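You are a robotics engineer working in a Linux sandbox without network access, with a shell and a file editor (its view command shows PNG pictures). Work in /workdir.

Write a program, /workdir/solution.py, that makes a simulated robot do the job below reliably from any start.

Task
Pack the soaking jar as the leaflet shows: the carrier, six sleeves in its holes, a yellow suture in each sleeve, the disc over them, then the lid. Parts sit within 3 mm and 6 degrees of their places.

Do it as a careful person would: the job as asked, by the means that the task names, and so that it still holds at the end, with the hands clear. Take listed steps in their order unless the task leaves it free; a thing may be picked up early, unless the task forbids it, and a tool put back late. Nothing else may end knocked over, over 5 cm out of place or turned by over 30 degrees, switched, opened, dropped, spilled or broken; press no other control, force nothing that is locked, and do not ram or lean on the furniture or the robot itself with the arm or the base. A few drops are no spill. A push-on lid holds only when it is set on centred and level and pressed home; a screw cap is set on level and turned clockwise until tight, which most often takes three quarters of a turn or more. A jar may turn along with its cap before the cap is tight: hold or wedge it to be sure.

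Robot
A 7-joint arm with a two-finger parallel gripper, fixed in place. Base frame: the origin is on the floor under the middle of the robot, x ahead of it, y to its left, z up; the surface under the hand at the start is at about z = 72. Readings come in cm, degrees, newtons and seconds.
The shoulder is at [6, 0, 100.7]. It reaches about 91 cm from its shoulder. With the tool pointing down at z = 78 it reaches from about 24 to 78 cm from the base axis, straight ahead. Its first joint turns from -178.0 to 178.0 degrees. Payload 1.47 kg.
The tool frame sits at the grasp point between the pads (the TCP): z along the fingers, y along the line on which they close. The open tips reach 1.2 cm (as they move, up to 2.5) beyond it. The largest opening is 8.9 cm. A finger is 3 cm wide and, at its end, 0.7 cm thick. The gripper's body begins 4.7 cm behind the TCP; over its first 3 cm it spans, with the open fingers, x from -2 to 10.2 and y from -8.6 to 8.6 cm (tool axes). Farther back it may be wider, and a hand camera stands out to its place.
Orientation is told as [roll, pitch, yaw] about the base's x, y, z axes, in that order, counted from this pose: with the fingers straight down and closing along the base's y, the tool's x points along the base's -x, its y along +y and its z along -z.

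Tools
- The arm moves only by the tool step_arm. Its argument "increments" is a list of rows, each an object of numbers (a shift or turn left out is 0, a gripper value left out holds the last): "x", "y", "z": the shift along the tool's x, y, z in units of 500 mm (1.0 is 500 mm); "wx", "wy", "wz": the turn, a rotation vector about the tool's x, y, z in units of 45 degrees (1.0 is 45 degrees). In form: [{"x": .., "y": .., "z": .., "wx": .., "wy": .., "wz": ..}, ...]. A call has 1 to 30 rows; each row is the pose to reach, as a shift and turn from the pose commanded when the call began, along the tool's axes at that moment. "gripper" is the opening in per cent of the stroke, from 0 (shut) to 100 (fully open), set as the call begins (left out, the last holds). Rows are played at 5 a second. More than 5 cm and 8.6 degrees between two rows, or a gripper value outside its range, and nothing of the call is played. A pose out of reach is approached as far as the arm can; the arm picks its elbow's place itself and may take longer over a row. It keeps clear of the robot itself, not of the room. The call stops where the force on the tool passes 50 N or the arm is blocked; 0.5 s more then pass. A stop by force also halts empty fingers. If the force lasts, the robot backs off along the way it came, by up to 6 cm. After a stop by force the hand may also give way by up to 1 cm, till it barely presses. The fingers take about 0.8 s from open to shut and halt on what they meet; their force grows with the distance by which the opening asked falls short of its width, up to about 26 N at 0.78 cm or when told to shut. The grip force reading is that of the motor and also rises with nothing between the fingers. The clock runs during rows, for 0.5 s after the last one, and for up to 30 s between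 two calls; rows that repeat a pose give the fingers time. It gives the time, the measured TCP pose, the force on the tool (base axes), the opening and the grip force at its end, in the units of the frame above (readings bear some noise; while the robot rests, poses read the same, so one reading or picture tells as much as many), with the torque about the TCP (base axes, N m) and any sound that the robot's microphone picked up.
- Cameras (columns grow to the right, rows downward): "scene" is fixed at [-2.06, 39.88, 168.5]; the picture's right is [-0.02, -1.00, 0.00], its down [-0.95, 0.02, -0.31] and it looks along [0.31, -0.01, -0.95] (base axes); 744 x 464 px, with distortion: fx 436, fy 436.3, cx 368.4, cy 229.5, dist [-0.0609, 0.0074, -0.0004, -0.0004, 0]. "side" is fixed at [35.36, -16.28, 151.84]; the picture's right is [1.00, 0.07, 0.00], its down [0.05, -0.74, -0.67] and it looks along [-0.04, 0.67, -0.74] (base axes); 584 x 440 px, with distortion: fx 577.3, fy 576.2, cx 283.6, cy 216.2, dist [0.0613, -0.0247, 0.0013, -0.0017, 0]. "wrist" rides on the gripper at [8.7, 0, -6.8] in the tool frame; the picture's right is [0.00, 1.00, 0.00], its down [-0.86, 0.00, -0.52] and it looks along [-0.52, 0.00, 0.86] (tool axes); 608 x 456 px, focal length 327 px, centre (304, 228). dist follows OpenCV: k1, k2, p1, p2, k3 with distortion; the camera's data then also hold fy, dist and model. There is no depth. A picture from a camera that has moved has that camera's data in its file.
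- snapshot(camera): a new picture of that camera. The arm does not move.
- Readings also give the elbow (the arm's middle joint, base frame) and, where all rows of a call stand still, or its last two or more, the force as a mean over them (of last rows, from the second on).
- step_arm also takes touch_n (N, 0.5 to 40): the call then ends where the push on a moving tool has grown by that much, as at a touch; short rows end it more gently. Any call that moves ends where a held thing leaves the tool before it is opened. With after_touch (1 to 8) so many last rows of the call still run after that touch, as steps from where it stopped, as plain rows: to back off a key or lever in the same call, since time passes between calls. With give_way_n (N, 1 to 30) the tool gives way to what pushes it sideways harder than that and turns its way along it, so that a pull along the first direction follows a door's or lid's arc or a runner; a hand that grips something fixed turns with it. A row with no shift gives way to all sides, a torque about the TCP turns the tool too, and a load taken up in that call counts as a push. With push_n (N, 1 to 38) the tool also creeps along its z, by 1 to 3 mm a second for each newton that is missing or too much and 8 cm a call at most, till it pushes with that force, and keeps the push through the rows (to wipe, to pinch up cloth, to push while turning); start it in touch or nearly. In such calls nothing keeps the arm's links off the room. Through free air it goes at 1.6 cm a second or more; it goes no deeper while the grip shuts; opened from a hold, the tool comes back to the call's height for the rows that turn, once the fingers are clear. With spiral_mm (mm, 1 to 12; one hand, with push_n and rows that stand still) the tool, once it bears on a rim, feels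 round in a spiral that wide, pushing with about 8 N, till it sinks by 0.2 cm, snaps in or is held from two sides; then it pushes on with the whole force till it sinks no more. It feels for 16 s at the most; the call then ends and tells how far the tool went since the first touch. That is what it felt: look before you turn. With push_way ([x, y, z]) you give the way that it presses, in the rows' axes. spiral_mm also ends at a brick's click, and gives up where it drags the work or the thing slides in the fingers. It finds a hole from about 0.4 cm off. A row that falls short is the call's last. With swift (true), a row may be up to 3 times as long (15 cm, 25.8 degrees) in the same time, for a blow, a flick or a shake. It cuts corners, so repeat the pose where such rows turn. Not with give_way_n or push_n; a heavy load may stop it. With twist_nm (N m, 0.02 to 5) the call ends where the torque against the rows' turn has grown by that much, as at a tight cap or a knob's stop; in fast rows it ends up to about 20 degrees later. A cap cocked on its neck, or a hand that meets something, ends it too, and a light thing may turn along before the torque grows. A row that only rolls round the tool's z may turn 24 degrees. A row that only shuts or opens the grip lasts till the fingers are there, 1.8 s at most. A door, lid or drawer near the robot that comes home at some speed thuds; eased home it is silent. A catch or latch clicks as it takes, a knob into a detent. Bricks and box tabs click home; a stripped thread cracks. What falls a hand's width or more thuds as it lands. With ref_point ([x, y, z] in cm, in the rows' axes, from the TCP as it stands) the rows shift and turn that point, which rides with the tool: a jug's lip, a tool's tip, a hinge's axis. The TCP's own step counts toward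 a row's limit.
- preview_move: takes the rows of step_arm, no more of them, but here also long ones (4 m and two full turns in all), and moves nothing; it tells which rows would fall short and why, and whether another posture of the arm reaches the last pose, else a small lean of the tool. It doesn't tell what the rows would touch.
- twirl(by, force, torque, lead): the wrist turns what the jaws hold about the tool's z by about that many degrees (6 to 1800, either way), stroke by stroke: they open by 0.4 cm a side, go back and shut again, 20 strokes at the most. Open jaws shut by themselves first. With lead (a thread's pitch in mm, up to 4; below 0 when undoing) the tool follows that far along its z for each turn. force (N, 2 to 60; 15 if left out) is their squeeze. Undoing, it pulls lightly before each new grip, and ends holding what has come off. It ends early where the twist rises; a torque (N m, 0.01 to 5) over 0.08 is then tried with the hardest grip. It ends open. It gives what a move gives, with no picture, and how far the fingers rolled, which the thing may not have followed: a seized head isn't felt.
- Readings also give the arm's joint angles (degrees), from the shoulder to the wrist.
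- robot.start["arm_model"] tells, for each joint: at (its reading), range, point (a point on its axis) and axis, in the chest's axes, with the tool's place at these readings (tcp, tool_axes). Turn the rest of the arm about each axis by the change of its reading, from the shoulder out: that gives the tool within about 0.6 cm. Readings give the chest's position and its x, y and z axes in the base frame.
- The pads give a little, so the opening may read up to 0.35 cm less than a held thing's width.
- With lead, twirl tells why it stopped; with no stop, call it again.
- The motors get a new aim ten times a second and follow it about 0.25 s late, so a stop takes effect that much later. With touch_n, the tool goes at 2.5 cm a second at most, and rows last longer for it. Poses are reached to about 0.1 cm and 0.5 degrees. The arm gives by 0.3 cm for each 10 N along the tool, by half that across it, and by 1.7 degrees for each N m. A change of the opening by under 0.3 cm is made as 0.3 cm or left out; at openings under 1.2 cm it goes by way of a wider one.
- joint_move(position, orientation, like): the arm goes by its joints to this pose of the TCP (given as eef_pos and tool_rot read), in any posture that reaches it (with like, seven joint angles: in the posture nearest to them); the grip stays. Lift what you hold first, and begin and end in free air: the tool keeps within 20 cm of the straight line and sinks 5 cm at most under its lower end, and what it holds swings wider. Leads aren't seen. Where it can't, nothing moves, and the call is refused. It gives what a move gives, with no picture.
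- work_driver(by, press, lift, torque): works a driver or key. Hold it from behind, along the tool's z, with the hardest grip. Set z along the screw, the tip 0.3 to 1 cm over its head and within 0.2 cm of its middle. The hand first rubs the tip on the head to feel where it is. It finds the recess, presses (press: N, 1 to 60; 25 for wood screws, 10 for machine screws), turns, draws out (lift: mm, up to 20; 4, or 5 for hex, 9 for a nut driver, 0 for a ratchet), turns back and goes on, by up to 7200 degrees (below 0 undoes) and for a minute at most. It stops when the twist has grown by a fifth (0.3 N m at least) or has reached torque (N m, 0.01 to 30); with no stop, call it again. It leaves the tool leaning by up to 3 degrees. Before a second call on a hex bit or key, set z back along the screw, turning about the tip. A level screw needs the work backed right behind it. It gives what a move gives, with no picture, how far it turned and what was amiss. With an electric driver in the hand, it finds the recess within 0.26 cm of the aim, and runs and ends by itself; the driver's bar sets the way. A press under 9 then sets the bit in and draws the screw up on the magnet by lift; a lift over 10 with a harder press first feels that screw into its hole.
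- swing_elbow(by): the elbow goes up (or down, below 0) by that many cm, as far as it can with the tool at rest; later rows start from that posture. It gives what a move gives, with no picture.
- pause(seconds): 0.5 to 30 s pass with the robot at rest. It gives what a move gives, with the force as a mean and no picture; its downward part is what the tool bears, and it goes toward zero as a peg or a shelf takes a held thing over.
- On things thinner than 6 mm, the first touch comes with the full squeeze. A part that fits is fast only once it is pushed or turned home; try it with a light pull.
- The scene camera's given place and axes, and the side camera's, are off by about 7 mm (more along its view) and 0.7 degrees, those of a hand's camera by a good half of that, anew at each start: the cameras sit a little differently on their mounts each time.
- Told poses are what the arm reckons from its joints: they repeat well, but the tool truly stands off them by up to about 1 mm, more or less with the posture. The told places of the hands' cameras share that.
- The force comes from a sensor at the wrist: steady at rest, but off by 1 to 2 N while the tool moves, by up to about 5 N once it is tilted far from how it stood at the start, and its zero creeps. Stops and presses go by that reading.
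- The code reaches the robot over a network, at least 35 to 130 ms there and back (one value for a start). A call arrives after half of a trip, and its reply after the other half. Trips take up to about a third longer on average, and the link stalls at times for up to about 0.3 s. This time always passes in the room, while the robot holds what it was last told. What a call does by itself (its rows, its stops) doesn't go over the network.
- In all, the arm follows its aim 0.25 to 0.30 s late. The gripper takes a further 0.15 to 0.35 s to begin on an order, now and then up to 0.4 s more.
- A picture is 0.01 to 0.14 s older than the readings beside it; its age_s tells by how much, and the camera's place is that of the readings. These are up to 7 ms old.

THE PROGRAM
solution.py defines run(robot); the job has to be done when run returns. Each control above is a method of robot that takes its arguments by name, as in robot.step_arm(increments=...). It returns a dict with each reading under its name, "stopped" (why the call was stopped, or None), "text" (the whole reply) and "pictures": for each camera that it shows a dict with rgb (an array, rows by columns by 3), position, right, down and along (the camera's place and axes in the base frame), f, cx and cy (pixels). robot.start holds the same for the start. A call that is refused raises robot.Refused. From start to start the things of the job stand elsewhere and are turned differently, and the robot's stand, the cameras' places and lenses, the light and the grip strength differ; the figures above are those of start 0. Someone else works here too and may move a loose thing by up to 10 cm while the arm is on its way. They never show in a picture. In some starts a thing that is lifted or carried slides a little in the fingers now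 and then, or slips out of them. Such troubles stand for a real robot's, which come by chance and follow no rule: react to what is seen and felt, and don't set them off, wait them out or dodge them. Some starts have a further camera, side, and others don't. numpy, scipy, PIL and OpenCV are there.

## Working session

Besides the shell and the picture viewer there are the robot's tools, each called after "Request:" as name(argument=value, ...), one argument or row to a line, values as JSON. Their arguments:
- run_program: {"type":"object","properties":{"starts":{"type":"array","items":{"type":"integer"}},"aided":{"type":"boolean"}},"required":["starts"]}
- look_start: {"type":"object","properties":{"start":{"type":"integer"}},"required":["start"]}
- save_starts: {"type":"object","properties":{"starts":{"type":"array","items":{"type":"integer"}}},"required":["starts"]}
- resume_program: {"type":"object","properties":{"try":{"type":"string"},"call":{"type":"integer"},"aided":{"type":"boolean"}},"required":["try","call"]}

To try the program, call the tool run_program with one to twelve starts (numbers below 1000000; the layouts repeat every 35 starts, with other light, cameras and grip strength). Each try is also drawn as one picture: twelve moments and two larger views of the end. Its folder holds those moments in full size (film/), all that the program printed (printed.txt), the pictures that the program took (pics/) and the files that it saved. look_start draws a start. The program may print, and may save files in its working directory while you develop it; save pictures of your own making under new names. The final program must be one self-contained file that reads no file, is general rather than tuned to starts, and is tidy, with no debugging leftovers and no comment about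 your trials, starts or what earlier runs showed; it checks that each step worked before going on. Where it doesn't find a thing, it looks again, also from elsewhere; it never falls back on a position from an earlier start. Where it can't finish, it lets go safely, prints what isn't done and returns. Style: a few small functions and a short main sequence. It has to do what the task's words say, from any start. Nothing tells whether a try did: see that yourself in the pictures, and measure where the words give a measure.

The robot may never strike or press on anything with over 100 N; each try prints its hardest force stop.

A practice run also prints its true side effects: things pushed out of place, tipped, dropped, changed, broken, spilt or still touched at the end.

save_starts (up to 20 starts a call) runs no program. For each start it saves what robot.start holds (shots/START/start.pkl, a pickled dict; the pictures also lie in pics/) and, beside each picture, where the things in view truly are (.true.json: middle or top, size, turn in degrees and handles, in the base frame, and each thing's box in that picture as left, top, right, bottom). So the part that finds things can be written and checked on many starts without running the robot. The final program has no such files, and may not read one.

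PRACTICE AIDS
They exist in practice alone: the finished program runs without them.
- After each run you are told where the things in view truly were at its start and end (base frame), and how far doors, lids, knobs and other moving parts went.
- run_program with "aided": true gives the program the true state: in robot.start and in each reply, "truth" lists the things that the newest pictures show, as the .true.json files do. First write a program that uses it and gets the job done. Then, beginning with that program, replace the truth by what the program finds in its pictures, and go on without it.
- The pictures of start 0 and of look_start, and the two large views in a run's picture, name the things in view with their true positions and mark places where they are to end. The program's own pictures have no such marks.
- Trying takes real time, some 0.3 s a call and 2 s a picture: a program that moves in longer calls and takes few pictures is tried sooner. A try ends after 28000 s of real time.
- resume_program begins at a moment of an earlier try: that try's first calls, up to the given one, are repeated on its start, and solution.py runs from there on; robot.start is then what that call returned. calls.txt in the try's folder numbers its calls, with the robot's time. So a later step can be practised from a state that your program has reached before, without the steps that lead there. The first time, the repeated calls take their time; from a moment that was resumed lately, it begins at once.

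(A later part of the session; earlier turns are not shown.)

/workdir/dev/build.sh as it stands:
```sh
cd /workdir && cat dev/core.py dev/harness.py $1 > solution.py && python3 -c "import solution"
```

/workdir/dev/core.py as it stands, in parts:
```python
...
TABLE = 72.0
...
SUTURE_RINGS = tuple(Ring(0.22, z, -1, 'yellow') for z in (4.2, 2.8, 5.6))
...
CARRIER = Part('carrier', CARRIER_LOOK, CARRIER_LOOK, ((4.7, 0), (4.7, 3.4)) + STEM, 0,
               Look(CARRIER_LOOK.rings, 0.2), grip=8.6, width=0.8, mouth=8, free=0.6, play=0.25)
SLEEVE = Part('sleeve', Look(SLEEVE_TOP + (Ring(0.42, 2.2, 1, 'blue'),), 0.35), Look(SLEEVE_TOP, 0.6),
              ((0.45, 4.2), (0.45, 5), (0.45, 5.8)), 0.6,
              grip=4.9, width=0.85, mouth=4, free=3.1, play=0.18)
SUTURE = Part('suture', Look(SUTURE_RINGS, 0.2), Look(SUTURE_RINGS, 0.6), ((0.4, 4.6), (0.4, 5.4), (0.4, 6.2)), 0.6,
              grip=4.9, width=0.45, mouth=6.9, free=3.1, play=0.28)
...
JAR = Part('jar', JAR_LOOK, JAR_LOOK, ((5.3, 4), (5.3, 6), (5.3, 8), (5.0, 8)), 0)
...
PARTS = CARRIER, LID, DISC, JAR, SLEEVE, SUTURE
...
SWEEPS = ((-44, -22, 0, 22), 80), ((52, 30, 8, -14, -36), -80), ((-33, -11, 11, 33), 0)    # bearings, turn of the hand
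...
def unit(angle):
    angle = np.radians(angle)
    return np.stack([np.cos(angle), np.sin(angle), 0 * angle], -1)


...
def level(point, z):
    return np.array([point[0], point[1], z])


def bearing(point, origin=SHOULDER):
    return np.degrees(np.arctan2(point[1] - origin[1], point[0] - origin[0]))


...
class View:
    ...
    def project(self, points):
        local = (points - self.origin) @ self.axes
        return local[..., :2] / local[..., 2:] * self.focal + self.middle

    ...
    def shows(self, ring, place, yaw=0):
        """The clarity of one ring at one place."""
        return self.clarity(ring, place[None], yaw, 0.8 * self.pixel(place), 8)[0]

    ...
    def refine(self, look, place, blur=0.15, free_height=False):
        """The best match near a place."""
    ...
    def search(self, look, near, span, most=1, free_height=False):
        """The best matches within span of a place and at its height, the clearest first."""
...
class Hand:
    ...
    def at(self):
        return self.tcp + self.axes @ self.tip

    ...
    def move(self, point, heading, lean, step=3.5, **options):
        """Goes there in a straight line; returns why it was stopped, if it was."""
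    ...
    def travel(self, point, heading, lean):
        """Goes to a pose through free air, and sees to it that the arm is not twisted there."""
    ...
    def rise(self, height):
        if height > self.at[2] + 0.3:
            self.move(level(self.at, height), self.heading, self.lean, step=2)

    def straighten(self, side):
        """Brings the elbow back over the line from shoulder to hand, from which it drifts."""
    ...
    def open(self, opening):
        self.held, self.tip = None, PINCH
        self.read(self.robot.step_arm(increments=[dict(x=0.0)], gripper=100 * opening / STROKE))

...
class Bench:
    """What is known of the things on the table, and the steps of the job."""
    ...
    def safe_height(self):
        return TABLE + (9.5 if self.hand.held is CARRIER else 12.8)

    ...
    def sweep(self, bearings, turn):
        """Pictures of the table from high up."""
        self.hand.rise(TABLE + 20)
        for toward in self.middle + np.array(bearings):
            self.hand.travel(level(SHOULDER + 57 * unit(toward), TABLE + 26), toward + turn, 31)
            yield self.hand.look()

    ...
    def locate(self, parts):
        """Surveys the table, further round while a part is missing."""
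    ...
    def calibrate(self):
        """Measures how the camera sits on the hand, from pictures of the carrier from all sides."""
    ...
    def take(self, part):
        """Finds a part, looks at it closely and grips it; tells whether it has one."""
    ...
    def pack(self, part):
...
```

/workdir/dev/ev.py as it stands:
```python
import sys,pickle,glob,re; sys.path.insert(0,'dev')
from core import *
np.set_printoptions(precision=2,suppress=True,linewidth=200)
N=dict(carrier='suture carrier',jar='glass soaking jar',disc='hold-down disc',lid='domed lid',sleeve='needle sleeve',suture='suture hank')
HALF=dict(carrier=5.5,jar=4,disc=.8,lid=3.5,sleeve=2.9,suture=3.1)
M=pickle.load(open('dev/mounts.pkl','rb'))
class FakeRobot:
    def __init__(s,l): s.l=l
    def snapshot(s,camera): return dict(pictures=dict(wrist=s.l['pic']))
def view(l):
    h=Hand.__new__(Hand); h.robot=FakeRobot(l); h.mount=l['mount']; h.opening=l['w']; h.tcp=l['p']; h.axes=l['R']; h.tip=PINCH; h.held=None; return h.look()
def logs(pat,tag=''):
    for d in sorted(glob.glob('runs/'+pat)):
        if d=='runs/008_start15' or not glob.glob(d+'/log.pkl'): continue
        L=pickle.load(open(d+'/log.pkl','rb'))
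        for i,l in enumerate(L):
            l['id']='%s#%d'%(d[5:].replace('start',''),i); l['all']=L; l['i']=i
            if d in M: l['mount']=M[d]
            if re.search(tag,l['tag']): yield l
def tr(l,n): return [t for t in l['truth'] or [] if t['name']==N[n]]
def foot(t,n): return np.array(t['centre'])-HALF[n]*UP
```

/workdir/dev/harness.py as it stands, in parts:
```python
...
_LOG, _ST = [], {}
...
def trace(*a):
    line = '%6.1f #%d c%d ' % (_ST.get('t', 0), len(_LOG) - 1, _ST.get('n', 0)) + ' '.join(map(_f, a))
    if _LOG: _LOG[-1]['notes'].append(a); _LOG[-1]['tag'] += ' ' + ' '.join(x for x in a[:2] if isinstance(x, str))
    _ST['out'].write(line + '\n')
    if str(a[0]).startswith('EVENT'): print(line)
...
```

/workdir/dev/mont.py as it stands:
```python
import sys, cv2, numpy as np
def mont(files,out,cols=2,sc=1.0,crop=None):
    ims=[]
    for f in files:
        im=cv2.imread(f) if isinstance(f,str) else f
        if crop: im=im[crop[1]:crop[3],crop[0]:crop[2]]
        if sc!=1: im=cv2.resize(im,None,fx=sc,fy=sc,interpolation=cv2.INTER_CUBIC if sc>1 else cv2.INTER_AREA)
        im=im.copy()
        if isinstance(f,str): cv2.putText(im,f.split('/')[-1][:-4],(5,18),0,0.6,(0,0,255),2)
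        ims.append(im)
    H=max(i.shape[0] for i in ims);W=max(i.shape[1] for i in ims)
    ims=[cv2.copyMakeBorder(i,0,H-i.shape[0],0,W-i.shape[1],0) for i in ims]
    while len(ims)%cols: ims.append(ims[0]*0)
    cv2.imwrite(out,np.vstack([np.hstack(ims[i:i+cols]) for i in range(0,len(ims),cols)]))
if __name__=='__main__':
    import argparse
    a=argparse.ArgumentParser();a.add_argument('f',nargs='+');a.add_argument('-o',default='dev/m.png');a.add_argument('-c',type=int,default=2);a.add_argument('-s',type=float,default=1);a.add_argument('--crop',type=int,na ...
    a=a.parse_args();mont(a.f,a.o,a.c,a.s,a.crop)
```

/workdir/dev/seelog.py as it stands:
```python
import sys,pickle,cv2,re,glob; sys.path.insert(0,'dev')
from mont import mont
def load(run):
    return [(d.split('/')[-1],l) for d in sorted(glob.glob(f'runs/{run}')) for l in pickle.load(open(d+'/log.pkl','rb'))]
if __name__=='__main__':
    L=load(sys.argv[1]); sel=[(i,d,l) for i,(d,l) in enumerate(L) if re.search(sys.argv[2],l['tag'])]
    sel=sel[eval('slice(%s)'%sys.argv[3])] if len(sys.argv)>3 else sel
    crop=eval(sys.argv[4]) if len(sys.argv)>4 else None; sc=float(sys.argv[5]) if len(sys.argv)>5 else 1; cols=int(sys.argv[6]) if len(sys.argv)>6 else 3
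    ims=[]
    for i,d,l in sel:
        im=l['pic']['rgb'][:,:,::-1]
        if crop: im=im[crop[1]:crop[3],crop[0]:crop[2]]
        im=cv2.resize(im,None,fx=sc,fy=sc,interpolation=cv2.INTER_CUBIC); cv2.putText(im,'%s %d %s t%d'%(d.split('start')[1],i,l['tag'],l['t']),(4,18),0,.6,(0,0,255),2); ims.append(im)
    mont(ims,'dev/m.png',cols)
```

```bash
cd /workdir && python3 dev/seelog.py 023_start40 '' '52,58' None 0.8 3; python3 - <<'E'
import sys; sys.path.insert(0,'dev')
from ev import *
for l in logs('023_start40'):
    if l['i'] in range(50,66):
        T=[t for t in tr(l,'suture') if t['centre'][1]<45]
        print(l['id'],l['tag'],[(t['centre'],t.get('tilt'),t.get('foot_top_z')) for t in T], l['p'])
        if T and l['i']>51:
            v=view(l); c=np.array(T[0]['centre'])
            s=v.search(SUTURE.far,level(c,72.6),1.5,2)[0]
            print('    ',s,[round(float(v.shows(r,s.place)),2) for r in SUTURE_RINGS], v.project(c))
E
```

```text
023_40#50  take suture plan at suture gripped suture EVENT stop stopped in row 5: the held thing left the tool; the commanded pose is  EVENT slip suture [([37.4, 29.1, 75.7], 3, [72.6, 78.8])] [43.25 29.41 87.43]
023_40#51  jar done suture [([37.4, 28.9, 75.7], 4, [72.6, 78.8])] [38.07 56.72 87.48]
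023_40#52  [([37.4, 28.9, 75.7], 4, [72.6, 78.8])] [ 56.51  26.41 100.68]
     Sighting(clarity=np.float32(0.13037173), place=array([38.31, 29.13, 72.6 ]), yaw=np.float64(0.6721005355802798)) [0.42, 0.0, 0.36] [136.66 187.52]
023_40#53  [([37.4, 28.9, 75.7], 4, [72.6, 78.8])] [ 42.89  43.36 100.63]
     Sighting(clarity=np.float32(0.16379914), place=array([37.37, 29.28, 72.6 ]), yaw=np.float64(-0.7128821191454161)) [0.45, 0.1, 0.13] [174.04 337.85]
023_40#54  [([37.4, 28.9, 75.7], 4, [72.6, 78.8])] [ 24.06  53.99 100.69]
     Sighting(clarity=np.float32(0.0), place=array([35.9, 27.4, 72.6]), yaw=np.float64(0.0)) [0.0, 0.0, 0.0] [149.66 490.63]
023_40#55  survey suture [([37.4, 28.9, 75.7], 4, [72.6, 78.8])] [  2.5   56.84 100.6 ]
     Sighting(clarity=np.float32(0.0), place=array([35.9, 27.4, 72.6]), yaw=np.float64(0.0)) [0.0, 0.0, 0.0] [ 71.44 627.1 ]
023_40#56  EVENT straighten [([37.4, 28.9, 75.7], 4, [72.6, 78.8])] [-26.04  47.12 100.61]
     Sighting(clarity=np.float32(0.0), place=array([35.9, 27.4, 72.6]), yaw=np.float64(0.0)) [0.0, 0.0, 0.0] [837.21 -47.76]
023_40#57  EVENT straighten [([37.4, 28.9, 75.7], 4, [72.6, 78.8])] [ -6.02  55.71 100.59]
     Sighting(clarity=np.float32(0.0), place=array([35.9, 27.4, 72.6]), yaw=np.float64(0.0)) [0.0, 0.0, 0.0] [685.28 -20.89]
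023_40#58  straighten [([37.4, 28.9, 75.7], 4, [72.6, 78.8])] [ 15.72  56.09 100.64]
     Sighting(clarity=np.float32(0.16784734), place=array([37.63, 28.63, 72.6 ]), yaw=np.float64(0.1511653578055851)) [0.09, 0.19, 0.48] [557.42  56.13]
023_40#59  [([37.4, 28.9, 75.7], 4, [72.6, 78.8])] [ 36.05  48.44 100.68]
     Sighting(clarity=np.float32(0.17392157), place=array([37.5 , 28.61, 72.6 ]), yaw=np.float64(0.7630948221398237)) [0.1, 0.12, 0.53] [469.82 180.71]
023_40#60  survey suture [([37.4, 28.9, 75.7], 4, [72.6, 78.8])] [ 51.93  33.64 100.77]
     Sighting(clarity=np.float32(0.16564927), place=array([37.47, 28.86, 72.6 ]), yaw=np.float64(0.13185048202161279)) [0.46, 0.04, 0.36] [428.56 329.97]
023_40#61  [([37.4, 28.9, 75.7], 4, [72.6, 78.8])] [ 50.2   35.56 100.7 ]
     Sighting(clarity=np.float32(0.0), place=array([35.9, 27.4, 72.6]), yaw=np.float64(0.0)) [0.0, 0.0, 0.0] [275.68 400.6 ]
023_40#62  [([37.4, 28.9, 75.7], 4, [72.6, 78.8])] [ 33.61  49.57 100.65]
     Sighting(clarity=np.float32(0.21210405), place=array([37.38, 29.6 , 72.6 ]), yaw=np.float64(0.15939019385195427)) [0.21, 0.52, 0.14] [431.8  417.34]
023_40#63  [([37.4, 28.9, 75.7], 4, [72.6, 78.8])] [ 12.92  56.21 100.69]
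     Sighting(clarity=np.float32(0.0), place=array([35.9, 27.4, 72.6]), yaw=np.float64(0.0)) [0.0, 0.0, 0.0] [562.58 490.31]
023_40#64  survey suture [([37.4, 28.9, 75.7], 4, [72.6, 78.8])] [ -8.47  54.72 100.68]
     Sighting(clarity=np.float32(0.0), place=array([35.9, 27.4, 72.6]), yaw=np.float64(0.0)) [0.0, 0.0, 0.0] [660.06 611.98]
023_40#65  hole [([37.4, 28.9, 75.7], 4, [72.6, 78.8])] [38.66 23.65 87.31]
     Sighting(clarity=np.float32(0.7403977), place=array([37.42, 28.86, 72.6 ]), yaw=np.float64(0.03681799464696728)) [0.75, 0.73, 0.75] [301.18 167.89]
```

View /workdir/dev/m.png

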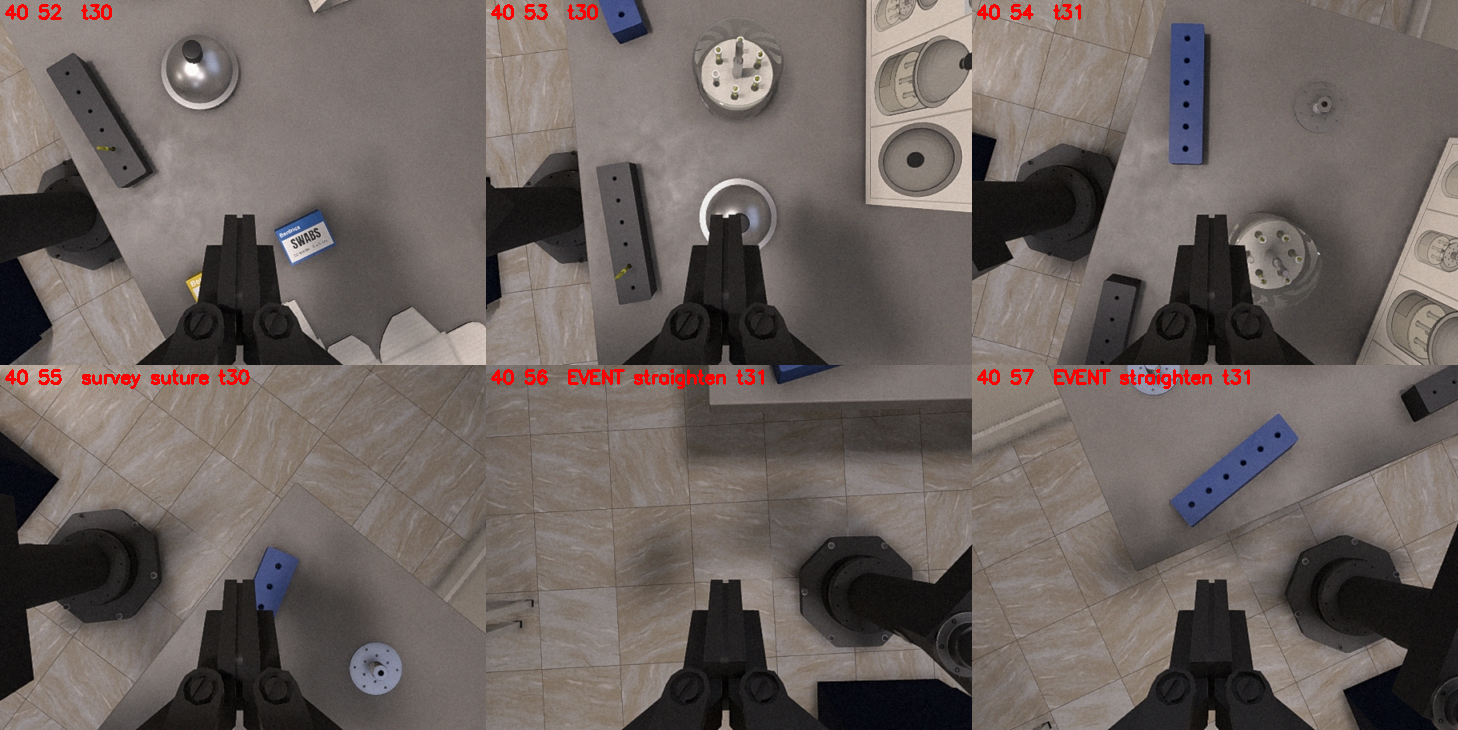

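```bash
cd /workdir && tail -22 runs/023_start29/out.txt | cut -c1-170; python3 - <<'E'
import sys; sys.path.insert(0,'dev')
from ev import *
from mont import mont
ims=[]
for l in logs('023_start29'):
    T=[t for t in tr(l,'sleeve') if t['centre'][2]<73]
    if T:
        v=view(l); c=np.array(T[0]['centre']); u=v.project(c)
        print(l['id'],l['tag'][:30],T[0],u) if len(ims)==0 else None
        if 40<u[0]<570 and 40<u[1]<420:
            im=l['pic']['rgb'][:,:,::-1]; im=cv2.getRectSubPix(np.ascontiguousarray(im),(110,110),tuple(map(float,u))); im=cv2.resize(im,None,fx=3,fy=3,interpolation=cv2.INTER_CUBIC); cv2.putText(im,l['id'],(4,18),0,.6,(0,0,255),2); ims.append(im)
mont(ims[:20],'dev/m.png',5)
E
```

```text
 264.7 #28 c128 gripped sleeve 0.88
 269.8 #29 c131 held sleeve 0 0.88
 269.8 #29 c131 jar <0.98 [51.56 60.28 72.6 ] 55.0> [-0.06 -0.01  0.  ] [0.98 0.74 0.68 0.44 0.16]
 279.2 #29 c135 above sleeve None [ 0.05 -0.03  1.77] [52.79 57.65 75.1 ]
 281.4 #29 c136 down sleeve False [-0.01 -0.03  0.05] 0.88
 286.0 #30 c140 jar <0.98 [51.58 60.22 72.6 ] 54.8> [ 0.02 -0.06  0.  ] [0.98 0.79 0.56 0.5  0.42]
 286.0 #30 c140 done sleeve 2
 286.0 #30 c140 plan [  0.29 104.62  42.  ]
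 290.6 #31 c142 take sleeve <0.99 [22.44 58.67 72.6 ] 0.0> [ 0.28 -0.06  0.  ]
 290.6 #31 c142 plan [  0.29 104.35  42.  ]
 299.6 #31 c146 at sleeve None [-0.01  0.03  0.03]
 300.8 #31 c147 gripped sleeve 0.88
 307.2 #32 c150 held sleeve 0 0.88
 307.2 #32 c150 jar <0.98 [51.58 60.26 72.6 ] 55.2> [0.   0.04 0.  ] [0.98 0.86 0.58 0.48 0.15]
 314.1 #32 c152 above sleeve None [-0.04 -0.01  1.83] [48.69 60.51 75.1 ]
 316.5 #32 c153 down sleeve False [-0.01 -0.03 -0.03] 0.88
 322.7 #32 c157 EVENT straighten -50.60 -30.60
 324.9 #33 c159 jar <0.98 [51.56 60.22 72.6 ] 55.0> [-0.03 -0.04  0.  ] [0.98 0.76 0.5  0.66 0.38]
 324.9 #33 c159 done sleeve 1
 339.8 #37 c168 survey sleeve []
 360.6 #42 c178 survey sleeve []
 378.5 #46 c186 survey sleeve []
023_29#18  jar done sleeve plan {'name': 'needle sleeve', 'centre': [38.6, 56.4, 72.4], 'size': [0.9, 0.9, 5.8], 'yaw': 39.0, 'tilt': 89, 'foot_top_z': [71.7, 73.0]} [176.2  279.07]
```

View /workdir/dev/m.png

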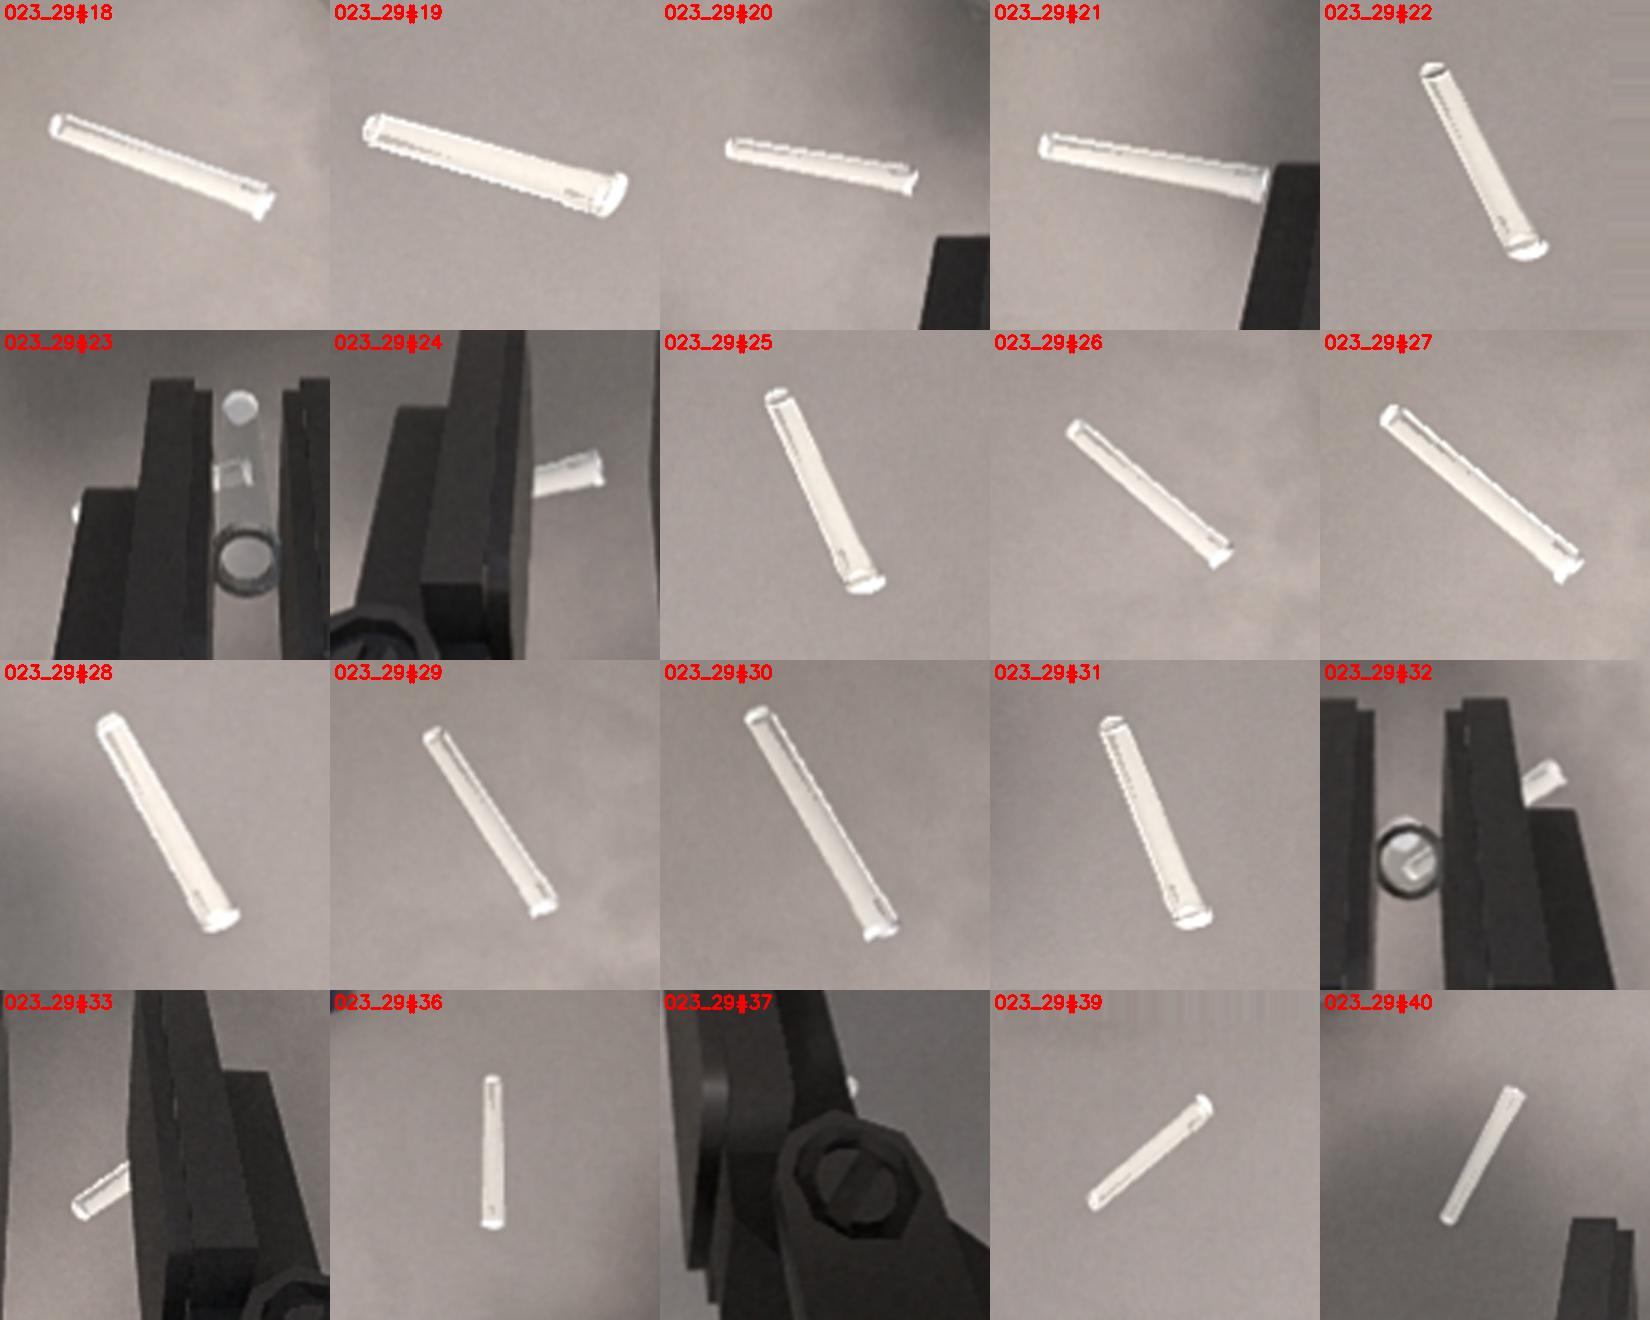

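```bash
cd /workdir && python3 - <<'E'
import sys; sys.path.insert(0,'dev')
from ev import *
from mont import mont
ims=[]
for pat in ('015*','023*'):
  for l in logs(pat):
    if l['i']==1:
        im=cv2.resize(l['pic']['rgb'][:,:,::-1],None,fx=.45,fy=.45,interpolation=cv2.INTER_AREA); cv2.putText(im,l['id'],(4,18),0,.6,(0,0,255),2); ims.append(im)
mont(ims,'dev/m.png',6)
E
cat dev/x_lying.py
```

```text
def _run(robot):
    b=Bench(robot); h=b.hand; rng=np.random.default_rng(abs(int(robot.start['eef_pos'][0]*100)))
    h.straighten(1); b.calibrate(); b.locate(PARTS); b.jar=b.known[JAR][0].place
    goal=b.goal
    b.goal=lambda part: level(b.jar,75)
    def tojar():
        h.rise(TABLE+13); h.travel(level(b.jar,TABLE+13),b.aim_put(SUTURE,b.goal(SUTURE),h.lean)[1],h.lean); h.move(level(b.jar,TABLE+5),h.heading,h.lean); h.open(1.6)
    def topple():
        h.rise(TABLE+3.3); d=unit(b.middle+rng.uniform(-110,110)); p=b.homes[SUTURE][-1]+d*.7
        h.move(level(p,TABLE+3.3),h.heading,h.lean); h.move(level(p,TABLE+2.9),h.heading,h.lean,touch_n=3)
        h.held=None; r=h.row(h.at+8*UP+d*3,h.heading,h.lean)
        h.read(robot.step_arm(increments=[{k:v*f for k,v in r.items()} for f in (.02,.04,.1,.2,.6,1)],gripper=14)); h.tip=PINCH
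    for i in range(6):
        try:
            if not b.take(SUTURE): break
            tojar() if i<5 else topple()
        except Slipped: pass
    for i in range(5):
        try:
            b.known[SUTURE]=[]
            v=b.view(b.homes[SUTURE][-1]+3*UP,bearing(b.homes[SUTURE][-1])+60,30,40); trace('before')
            T=[(t['centre'],t.get('tilt')) for t in _LOG[-1]['truth'] or [] if t['name']=='suture hank' and apart(np.array(t['centre']),b.jar)>6]
            print('before',T)
            if T and T[0][1]<15: b.known[SUTURE]=[Sighting(1,level(T[0][0],TABLE+.6),0)]
            else:
                b.stand_up()
            if b.known[SUTURE] and b.take(SUTURE): print('OK'); topple()
        except Slipped: pass
        except Trouble as e: print(e); break
```

View /workdir/dev/m.png

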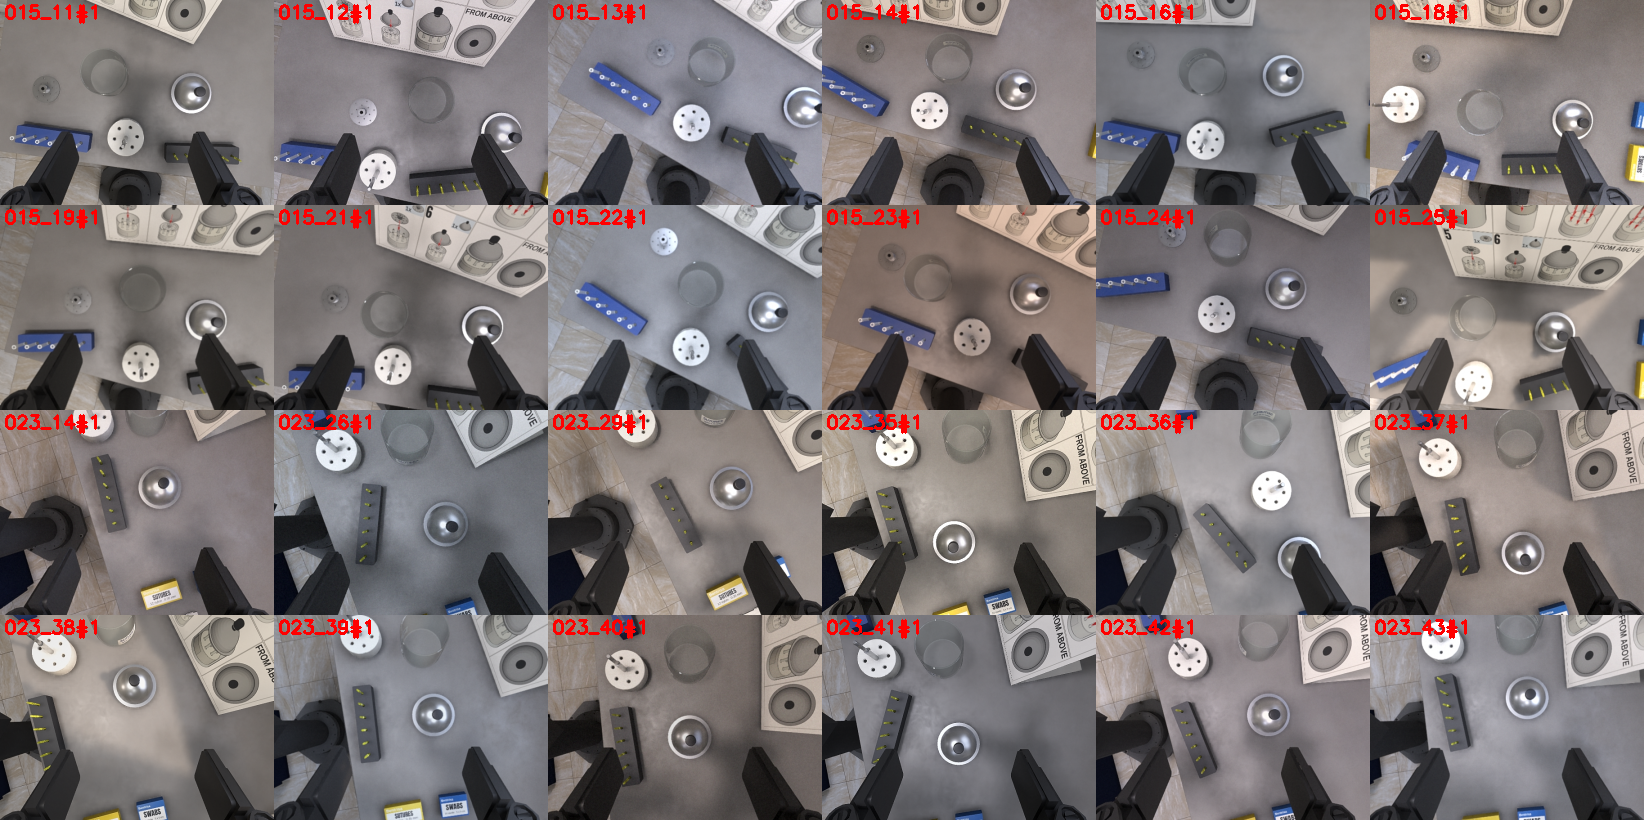

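```bash
cd /workdir && grep -m1 "survey suture" runs/02[23]*/out.txt | sed 's/out.txt.*suture//' ; grep -m1 "survey disc" runs/02[23]*/out.txt | sed 's/.*disc//' | tr '\n' ' '; cat > dev/t29.py <<'E'
import sys; sys.path.insert(0,'dev')
from ev import *
# far sutures: per-suture best clarity over the four survey views, for several channel definitions
def chan(l,v,k):
    rgb=cv2.GaussianBlur(l['pic']['rgb'].astype(np.float32),(0,0),0.7)
    r,g,b=cv2.split(rgb*np.float32(110/np.median(rgb[:len(rgb)//2],axis=(0,1))))
    nan=np.isnan(v.channels['grey']); y=np.minimum(r,g)
    c=[np.maximum(y-1.25*b-3,0),np.maximum(y-1.1*b-3,0),np.maximum((r+g)/2-1.15*b-2,0),np.maximum(60*(y-b)/(y+20)-6,0)][k].astype(np.float32); c[nan]=np.nan; v.channels['yellow']=c
R={}
for l in logs(sys.argv[1]):
    if not (10<=l['i']<=13 or l['id'].startswith('023_40') and 52<=l['i']<=55): continue
    v=view(l)
    for k in range(4):
        chan(l,v,k)
        for t in tr(l,'suture'):
            c=np.array(t['centre']); u=v.project(c)
            if not(0<u[0]<608 and 0<u[1]<456) or c[2]>76: continue
            s=v.refine(SUTURE.far,level(c,72.6),.16)
            key=(l['id'].split('#')[0],l['i']>50,tuple(c.round(0))); R.setdefault(key,[0]*4); R[key][k]=max(R[key][k],s.clarity)
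A=np.array(list(R.values())); print(len(A)); print(np.sort(A,0)[[0,1,2,3,5,10,len(A)//2]]); print([v for k,v in R.items() if k[1]])
E
python3 dev/t29.py '023*'
```

```text
runs/022_start12/ [0.32 0.3  0.23 0.21]
runs/022_start14/ [0.44 0.43 0.4  0.4  0.37 0.36 0.36 0.26]
runs/022_start18/ [0.42 0.42 0.36 0.33 0.32 0.32 0.22]
runs/022_start22/ [0.41 0.39 0.38 0.32 0.31 0.27]
runs/022_start23/ [0.48 0.4  0.39 0.37 0.36 0.3 ]
runs/022_start26/ [0.41 0.39 0.36 0.35 0.32]
runs/022_start27/ [0.43 0.4  0.4  0.38 0.36]
runs/022_start28/ [0.42 0.41 0.34 0.26 0.26 0.23 0.23]
runs/022_start29/ [0.83 0.68 0.47 0.44 0.34 0.31]
runs/022_start32/ [0.45 0.44 0.43 0.41 0.39 0.33 0.24]
runs/022_start33/ [0.42 0.39 0.38 0.37 0.37 0.35 0.31]
runs/022_start34/ [0.47 0.46 0.39 0.32 0.21]
runs/023_start14/ [0.43 0.38 0.38 0.37 0.34 0.34 0.34 0.3 ]
runs/023_start26/ [0.37 0.33 0.33 0.29 0.28]
runs/023_start29/ [0.83 0.7  0.48 0.48 0.39 0.36]
runs/023_start35/ [0.29 0.28 0.26 0.25 0.23]
runs/023_start36/ [0.43 0.42 0.42 0.4  0.33 0.28]
runs/023_start37/ [0.51 0.39 0.37 0.35 0.33 0.29]
runs/023_start38/ [0.26 0.26 0.25 0.25 0.22]
runs/023_start39/ [0.43 0.38 0.36 0.34 0.33 0.31 0.25]
runs/023_start40/ [0.42 0.38 0.34 0.33 0.32]
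runs/023_start41/ [0.41 0.37 0.29 0.26 0.24 0.22]
runs/023_start42/ [0.45 0.37 0.36 0.33 0.32 0.27]
runs/023_start43/ [0.41 0.39 0.39 0.38 0.34 0.29]
 [0.73]  [0.61]  [0.43]  [0.63]  [0.7]  [0.78]  [0.61]  [0.86]  [0.68]  [0.66]  [0.69]  [0.48]  [0.62]  [0.73]  [0.66]  [0.64]  [0.79]  [0.68]  [0.64]  [0.65]  [0.65]  [0.72]  [0.65]  [0.66] 73
[[0.07 0.03 0.03 0.13]
 [0.16 0.17 0.17 0.13]
 [0.17 0.18 0.19 0.14]
 [0.18 0.2  0.19 0.15]
 [0.18 0.22 0.22 0.16]
 [0.25 0.26 0.27 0.25]
 [0.34 0.35 0.35 0.34]]
[[np.float32(0.07118035), np.float32(0.032685183), np.float32(0.03102097), np.float32(0.16151929)]]
```

```bash
cd /workdir && cat > dev/x_sleeve.py <<'E'

def _run(robot):
    b=Bench(robot); h=b.hand; rng=np.random.default_rng(abs(int(robot.start['eef_pos'][0]*100)))
    h.straighten(1); b.calibrate(); b.locate(PARTS); b.jar=b.known[JAR][0].place
    b.pack(CARRIER)
    for i in range(4):
        try:
            if not b.take(SLEEVE): break
            home=b.homes[SLEEVE][-1]
            if i==3: h.rise(TABLE+3.5); h.move(h.at+.6*unit(rng.uniform(0,360)),h.heading,h.lean)
            else:
                h.rise(b.safe_height()); d=b.jar-home; h.travel(level(home+d*rng.uniform(.15,1-8/np.linalg.norm(d)),h.at[2]),h.heading,h.lean)
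            h.open(1.8); h.rise(TABLE+16)
        except Slipped: pass
    T={}
    for v in b.sweep(*SWEEPS[0]):
        trace('far'); T.update({tuple(np.round(t['centre'])):t for t in _LOG[-1]['truth'] if t['name']=='needle sleeve' and t.get('tilt',0)>30})
    for v in b.sweep(*SWEEPS[2]): trace('far')
    for t in T.values():
        print(t['centre'],t['tilt'])
        if t['centre'][2]>70:
            for turn in (60,-60):
                p=level(t['centre'],TABLE); b.view(p,bearing(p)+turn); trace('close')
E
sh dev/build.sh dev/x_sleeve.py
```

```text
(no output)
```

Request:
run_program(
  starts=[11,13,23,25,38,40],
  aided=true,
)

```text
start 11: the program ran to its end; ended at 257 s after 122 calls; force stops 0; side effects: none; picture: runs/024_start11/film.png
truly, at the start (base frame, cm): suture carrier middle [34.3, 42.3, 77.5], turned 148.0 degrees; needle sleeve middle [13.6, 58.8, 75.5], turned -45.0 degrees; needle sleeve middle [15.7, 56.7, 75.5], turned -45.0 degrees; needle sleeve middle [17.8, 54.6, 75.5], turned -45.0 degrees; needle sleeve middle [19.9, 52.4, 75.5], turned -45.0 degrees; needle sleeve middle [22.0, 50.3, 75.5], turned -45.0 degrees; needle sleeve middle [24.1, 48.2, 75.5], turned -45.0 degrees; suture hank middle [41.6, 31.3, 75.7], turned -39.0 degrees; suture hank middle [43.9, 29.4, 75.7], turned -39.0 degrees; suture hank middle [46.3, 27.5, 75.7], turned -39.0 degrees; suture hank middle [48.6, 25.6, 75.7], turned -39.0 degrees; suture hank middle [50.9, 23.7, 75.7], turned -39.0 degrees; suture hank middle [53.3, 21.9, 75.7], turned -39.0 degrees; hold-down disc middle [24.2, 66.0, 72.8], turned 154.0 degrees; glass soaking jar middle [40.3, 57.9, 76.0], turned 90.0 degrees; domed lid middle [55.5, 40.8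, 75.5], turned -102.0 degrees
truly, at the end (base frame, cm): suture carrier middle [40.2, 57.9, 78.1], turned -144.0 degrees; needle sleeve middle [13.6, 58.8, 75.5], turned -45.0 degrees; needle sleeve middle [22.9, 54.6, 72.4], turned 63.0 degrees; needle sleeve middle [17.5, 54.1, 77.7], turned -37.0 degrees; needle sleeve middle [29.8, 52.5, 72.4], turned -17.0 degrees; needle sleeve middle [31.1, 54.0, 74.9], turned -62.0 degrees; needle sleeve middle [24.1, 48.1, 75.5], turned -45.0 degrees; suture hank middle [41.6, 31.3, 75.7], turned -39.0 degrees; suture hank middle [43.9, 29.4, 75.7], turned -39.0 degrees; suture hank middle [46.3, 27.5, 75.7], turned -39.0 degrees; suture hank middle [48.6, 25.6, 75.7], turned -39.0 degrees; suture hank middle [50.9, 23.7, 75.7], turned -39.0 degrees; suture hank middle [53.3, 21.9, 75.7], turned -39.0 degrees; hold-down disc middle [24.2, 66.0, 72.8], turned 154.0 degrees; glass soaking jar middle [40.3, 57.9, 76.0], turned 90.0 degrees; domed lid middle [55.5, 40.8, 75.5], turned -102.0 degrees
  50.6 #9 c23 EVENT travel True -103.80 [-0.14 -0.08  0.13]
[22.9, 54.6, 72.4] 89
[29.8, 52.5, 72.4] 89
real 374 s, 33 pictures

start 13: the program ran to its end; ended at 248 s after 123 calls; force stops 0; side effects: none; picture: runs/024_start13/film.png
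truly, at the start (base frame, cm): suture carrier middle [20.4, 52.5, 77.5], turned -176.0 degrees; needle sleeve middle [0.9, 70.8, 75.5], turned -48.0 degrees; needle sleeve middle [2.9, 68.6, 75.5], turned -48.0 degrees; needle sleeve middle [4.9, 66.4, 75.5], turned -48.0 degrees; needle sleeve middle [6.9, 64.2, 75.5], turned -48.0 degrees; needle sleeve middle [9.0, 62.0, 75.5], turned -48.0 degrees; needle sleeve middle [11.0, 59.8, 75.5], turned -48.0 degrees; suture hank middle [29.7, 45.9, 75.7], turned -35.0 degrees; suture hank middle [32.2, 44.2, 75.7], turned -35.0 degrees; suture hank middle [34.7, 42.5, 75.7], turned -35.0 degrees; suture hank middle [37.1, 40.7, 75.7], turned -35.0 degrees; suture hank middle [39.6, 39.0, 75.7], turned -35.0 degrees; suture hank middle [42.0, 37.3, 75.7], turned -35.0 degrees; hold-down disc middle [17.2, 73.1, 72.8], turned 54.0 degrees; glass soaking jar middle [28.4, 65.7, 76.0], turned 133.0 degrees; domed lid middle [51.1, 48.4, 75.5], turned 179.0 degrees
truly, at the end (base frame, cm): suture carrier middle [28.4, 65.8, 78.1], turned 146.0 degrees; needle sleeve middle [0.9, 70.8, 75.5], turned -48.0 degrees; needle sleeve middle [12.3, 65.1, 72.4], turned 85.0 degrees; needle sleeve middle [14.3, 67.3, 72.4], turned -65.0 degrees; needle sleeve middle [6.9, 64.1, 75.5], turned -48.0 degrees; needle sleeve middle [9.5, 62.1, 77.7], turned -56.0 degrees; needle sleeve middle [15.6, 64.2, 72.4], turned 169.0 degrees; suture hank middle [29.7, 45.9, 75.7], turned -35.0 degrees; suture hank middle [32.2, 44.2, 75.7], turned -35.0 degrees; suture hank middle [34.7, 42.5, 75.7], turned -35.0 degrees; suture hank middle [37.1, 40.7, 75.7], turned -35.0 degrees; suture hank middle [39.6, 39.0, 75.7], turned -35.0 degrees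; suture hank middle [42.0, 37.3, 75.7], turned -35.0 degrees; hold-down disc middle [17.2, 73.1, 72.8], turned 54.0 degrees; glass soaking jar middle [28.4, 65.7, 76.0], turned 133.0 degrees; domed lid middle [51.1, 48.4, 75.5], turned 179.0 degrees
[12.3, 65.1, 72.4] 89
[14.3, 67.3, 72.4] 89
[15.6, 64.2, 72.4] 89
real 389 s, 35 pictures

start 23: the program ran to its end; ended at 221 s after 110 calls; force stops 0; side effects: none; picture: runs/024_start23/film.png
truly, at the start (base frame, cm): suture carrier middle [30.7, 45.5, 77.5], turned -44.0 degrees; needle sleeve middle [8.8, 61.0, 75.5], turned -46.0 degrees; needle sleeve middle [10.9, 58.8, 75.5], turned -46.0 degrees; needle sleeve middle [13.0, 56.7, 75.5], turned -46.0 degrees; needle sleeve middle [15.1, 54.5, 75.5], turned -46.0 degrees; needle sleeve middle [17.1, 52.3, 75.5], turned -46.0 degrees; needle sleeve middle [19.2, 50.2, 75.5], turned -46.0 degrees; suture hank middle [40.4, 33.9, 75.7], turned -52.0 degrees; suture hank middle [42.3, 31.6, 75.7], turned -52.0 degrees; suture hank middle [44.1, 29.2, 75.7], turned -52.0 degrees; suture hank middle [46.0, 26.8, 75.7], turned -52.0 degrees; suture hank middle [47.8, 24.5, 75.7], turned -52.0 degrees; suture hank middle [49.7, 22.1, 75.7], turned -52.0 degrees; hold-down disc middle [20.1, 74.2, 72.8], turned 79.0 degrees; glass soaking jar middle [27.4, 63.0, 76.0], turned 128.0 degrees; domed lid middle [49.9, 48.8, 75.5], turned 137.0 degrees
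truly, at the end (base frame, cm): suture carrier middle [27.4, 63.1, 78.1], turned -95.0 degrees; needle sleeve middle [12.3, 61.4, 74.9], turned -13.0 degrees; needle sleeve middle [14.9, 59.8, 74.9], turned -74.0 degrees; needle sleeve middle [18.8, 59.1, 74.9], turned -33.0 degrees; needle sleeve middle [15.5, 54.1, 77.7], turned -37.0 degrees; needle sleeve middle [17.2, 52.3, 75.5], turned -46.0 degrees; needle sleeve middle [19.2, 50.1, 75.5], turned -46.0 degrees; suture hank middle [40.4, 33.9, 75.7], turned -52.0 degrees; suture hank middle [44.1, 29.2, 75.7], turned -52.0 degrees; suture hank middle [46.0, 26.8, 75.7], turned -52.0 degrees; suture hank middle [47.8, 24.5, 75.7], turned -52.0 degrees; hold-down disc middle [20.1, 74.2, 72.8], turned 79.0 degrees; glass soaking jar middle [27.4, 63.0, 76.0], turned 128.0 degrees; domed lid middle [49.9, 48.8, 75.5], turned 137.0 degrees; sleeve block middle [14.0, 55.5, 73.4], turned -46.0 degrees
real 337 s, 29 pictures

start 25: the program ran to its end; ended at 243 s after 116 calls; force stops 0; side effects: none; picture: runs/024_start25/film.png
truly, at the start (base frame, cm): suture carrier middle [24.9, 36.1, 77.5], turned 57.0 degrees; needle sleeve middle [7.4, 52.5, 75.5], turned -18.0 degrees; needle sleeve middle [10.3, 51.6, 75.5], turned -18.0 degrees; needle sleeve middle [13.1, 50.6, 75.5], turned -18.0 degrees; needle sleeve middle [16.0, 49.7, 75.5], turned -18.0 degrees; needle sleeve middle [18.8, 48.7, 75.5], turned -18.0 degrees; needle sleeve middle [21.7, 47.8, 75.5], turned -18.0 degrees; suture hank middle [34.7, 25.1, 75.7], turned -24.0 degrees; suture hank middle [37.4, 23.9, 75.7], turned -24.0 degrees; suture hank middle [40.1, 22.6, 75.7], turned -24.0 degrees; suture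 hank middle [42.8, 21.4, 75.7], turned -24.0 degrees; suture hank middle [45.6, 20.1, 75.7], turned -24.0 degrees; suture hank middle [48.3, 18.9, 75.7], turned -24.0 degrees; hold-down disc middle [23.3, 65.7, 72.8], turned -121.0 degrees; glass soaking jar middle [36.6, 49.0, 76.0], turned -117.0 degrees; domed lid middle [50.0, 31.9, 75.5], turned 48.0 degrees
truly, at the end (base frame, cm): suture carrier middle [36.5, 49.1, 78.1], turned -57.0 degrees; needle sleeve middle [7.4, 52.5, 75.5], turned -18.0 degrees; needle sleeve middle [10.3, 51.6, 75.5], turned -18.0 degrees; needle sleeve middle [25.2, 49.7, 74.9], turned -19.0 degrees; needle sleeve middle [15.6, 50.1, 77.7], turned -31.0 degrees; needle sleeve middle [23.0, 53.8, 72.4], turned -132.0 degrees; needle sleeve middle [25.9, 48.2, 74.9], turned 18.0 degrees; suture hank middle [34.7, 25.1, 75.7], turned -24.0 degrees; suture hank middle [37.4, 23.9, 75.7], turned -24.0 degrees; suture hank middle [40.1, 22.6, 75.7], turned -24.0 degrees; suture hank middle [42.8, 21.4, 75.7], turned -24.0 degrees; suture hank middle [45.6, 20.1, 75.7], turned -24.0 degrees; suture hank middle [48.3, 18.9, 75.7], turned -24.0 degrees; hold-down disc middle [23.3, 65.7, 72.8], turned -121.0 degrees; glass soaking jar middle [36.6, 49.0, 76.0], turned -117.0 degrees; domed lid middle [50.0, 31.9, 75.5], turned 48.0 degrees
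[23.0, 53.8, 72.4] 89
real 376 s, 31 pictures

start 38: the program ran to its end; ended at 229 s after 114 calls; force stops 0; side effects: none; picture: runs/024_start38/film.png
truly, at the start (base frame, cm): suture carrier middle [21.7, 43.5, 77.5], turned -46.0 degrees; needle sleeve middle [-3.1, 58.7, 75.5], turned -38.0 degrees; needle sleeve middle [-0.8, 56.8, 75.5], turned -38.0 degrees; needle sleeve middle [1.6, 54.9, 75.5], turned -38.0 degrees; needle sleeve middle [3.9, 53.1, 75.5], turned -38.0 degrees; needle sleeve middle [6.3, 51.2, 75.5], turned -38.0 degrees; needle sleeve middle [8.6, 49.3, 75.5], turned -38.0 degrees; suture hank middle [25.1, 31.0, 75.7], turned -45.0 degrees; suture hank middle [27.3, 28.9, 75.7], turned -45.0 degrees; suture hank middle [29.4, 26.8, 75.7], turned -45.0 degrees; suture hank middle [31.5, 24.7, 75.7], turned -45.0 degrees; suture hank middle [33.6, 22.5, 75.7], turned -45.0 degrees; suture hank middle [35.8, 20.4, 75.7], turned -45.0 degrees; hold-down disc middle [11.9, 64.5, 72.8], turned -1.0 degrees; glass soaking jar middle [30.3, 57.8, 76.0], turned 76.0 degrees; domed lid middle [42.6, 47.1, 75.5], turned 153.0 degrees
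truly, at the end (base frame, cm): suture carrier middle [30.1, 57.9, 78.1], turned -149.0 degrees; needle sleeve middle [2.1, 58.6, 74.9], turned -10.0 degrees; needle sleeve middle [-0.2, 56.8, 77.7], turned -33.0 degrees; needle sleeve middle [1.6, 54.9, 75.5], turned -39.0 degrees; needle sleeve middle [3.9, 53.0, 75.5], turned -39.0 degrees; needle sleeve middle [14.9, 53.7, 74.9], turned -6.0 degrees; needle sleeve middle [18.4, 53.2, 74.9], turned -63.0 degrees; suture hank middle [33.6, 22.5, 75.7], turned -45.0 degrees; hold-down disc middle [11.9, 64.5, 72.8], turned -1.0 degrees; glass soaking jar middle [30.3, 57.8, 76.0], turned 76.0 degrees; domed lid middle [42.6, 47.1, 75.5], turned 153.0 degrees; sleeve block middle [2.7, 54.0, 73.4], turned -39.0 degrees
truly, parts that move: white mailer left inner wall turns from 90 (shut) to 0 (open) degrees: 0 at the start, 0 to 0 on the way, 0 at the end; white mailer left wall top turns from 90 (shut) to 0 (open) degrees: 0 at the start, 0 to 0 on the way, 0 at the end; white mailer left outer wall turns from 90 (shut) to 0 (open) degrees: -0 at the start, -0 to -0 on the way, -0 at the end
real 355 s, 29 pictures

start 40: the program ran to its end; ended at 251 s after 123 calls; force stops 0; side effects: none; picture: runs/024_start40/film.png
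truly, at the start (base frame, cm): suture carrier middle [22.5, 46.1, 77.5], turned -93.0 degrees; needle sleeve middle [1.9, 61.9, 75.5], turned -29.0 degrees; needle sleeve middle [4.5, 60.4, 75.5], turned -29.0 degrees; needle sleeve middle [7.1, 58.9, 75.5], turned -29.0 degrees; needle sleeve middle [9.7, 57.5, 75.5], turned -29.0 degrees; needle sleeve middle [12.3, 56.0, 75.5], turned -29.0 degrees; needle sleeve middle [14.9, 54.5, 75.5], turned -29.0 degrees; suture hank middle [28.3, 36.8, 75.7], turned -41.0 degrees; suture hank middle [30.6, 34.9, 75.7], turned -41.0 degrees; suture hank middle [32.9, 32.9, 75.7], turned -41.0 degrees; suture hank middle [35.1, 30.9, 75.7], turned -41.0 degrees; suture hank middle [37.4, 29.0, 75.7], turned -41.0 degrees; suture hank middle [39.7, 27.0, 75.7], turned -41.0 degrees; hold-down disc middle [18.4, 74.8, 72.8], turned -10.0 degrees; glass soaking jar middle [32.5, 57.8, 76.0], turned -39.0 degrees; domed lid middle [44.8, 43.4, 75.5], turned -119.0 degrees
truly, at the end (base frame, cm): suture carrier middle [32.4, 57.8, 78.1], turned -178.0 degrees; needle sleeve middle [1.9, 61.9, 75.5], turned -30.0 degrees; needle sleeve middle [4.5, 60.4, 75.5], turned -30.0 degrees; needle sleeve middle [13.2, 60.9, 73.7], turned -12.0 degrees; needle sleeve middle [23.0, 58.7, 72.4], turned -64.0 degrees; needle sleeve middle [11.3, 58.5, 75.2], turned 33.0 degrees; needle sleeve middle [24.0, 56.3, 74.9], turned -59.0 degrees; suture hank middle [28.3, 36.8, 75.7], turned -41.0 degrees; suture hank middle [30.6, 34.9, 75.7], turned -41.0 degrees; suture hank middle [32.9, 32.9, 75.7], turned -41.0 degrees; suture hank middle [35.1, 30.9, 75.7], turned -41.0 degrees; suture hank middle [37.4, 29.0, 75.7], turned -41.0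 degrees; suture hank middle [39.7, 27.0, 75.7], turned -41.0 degrees; hold-down disc middle [18.4, 74.8, 72.8], turned -10.0 degrees; glass soaking jar middle [32.5, 57.8, 76.0], turned -39.0 degrees; domed lid middle [44.8, 43.4, 75.5], turned -119.0 degrees
[13.2, 60.9, 73.7] 58
[23.0, 58.7, 72.4] 89
[11.3, 58.5, 75.2] 89
real 383 s, 35 pictures
```

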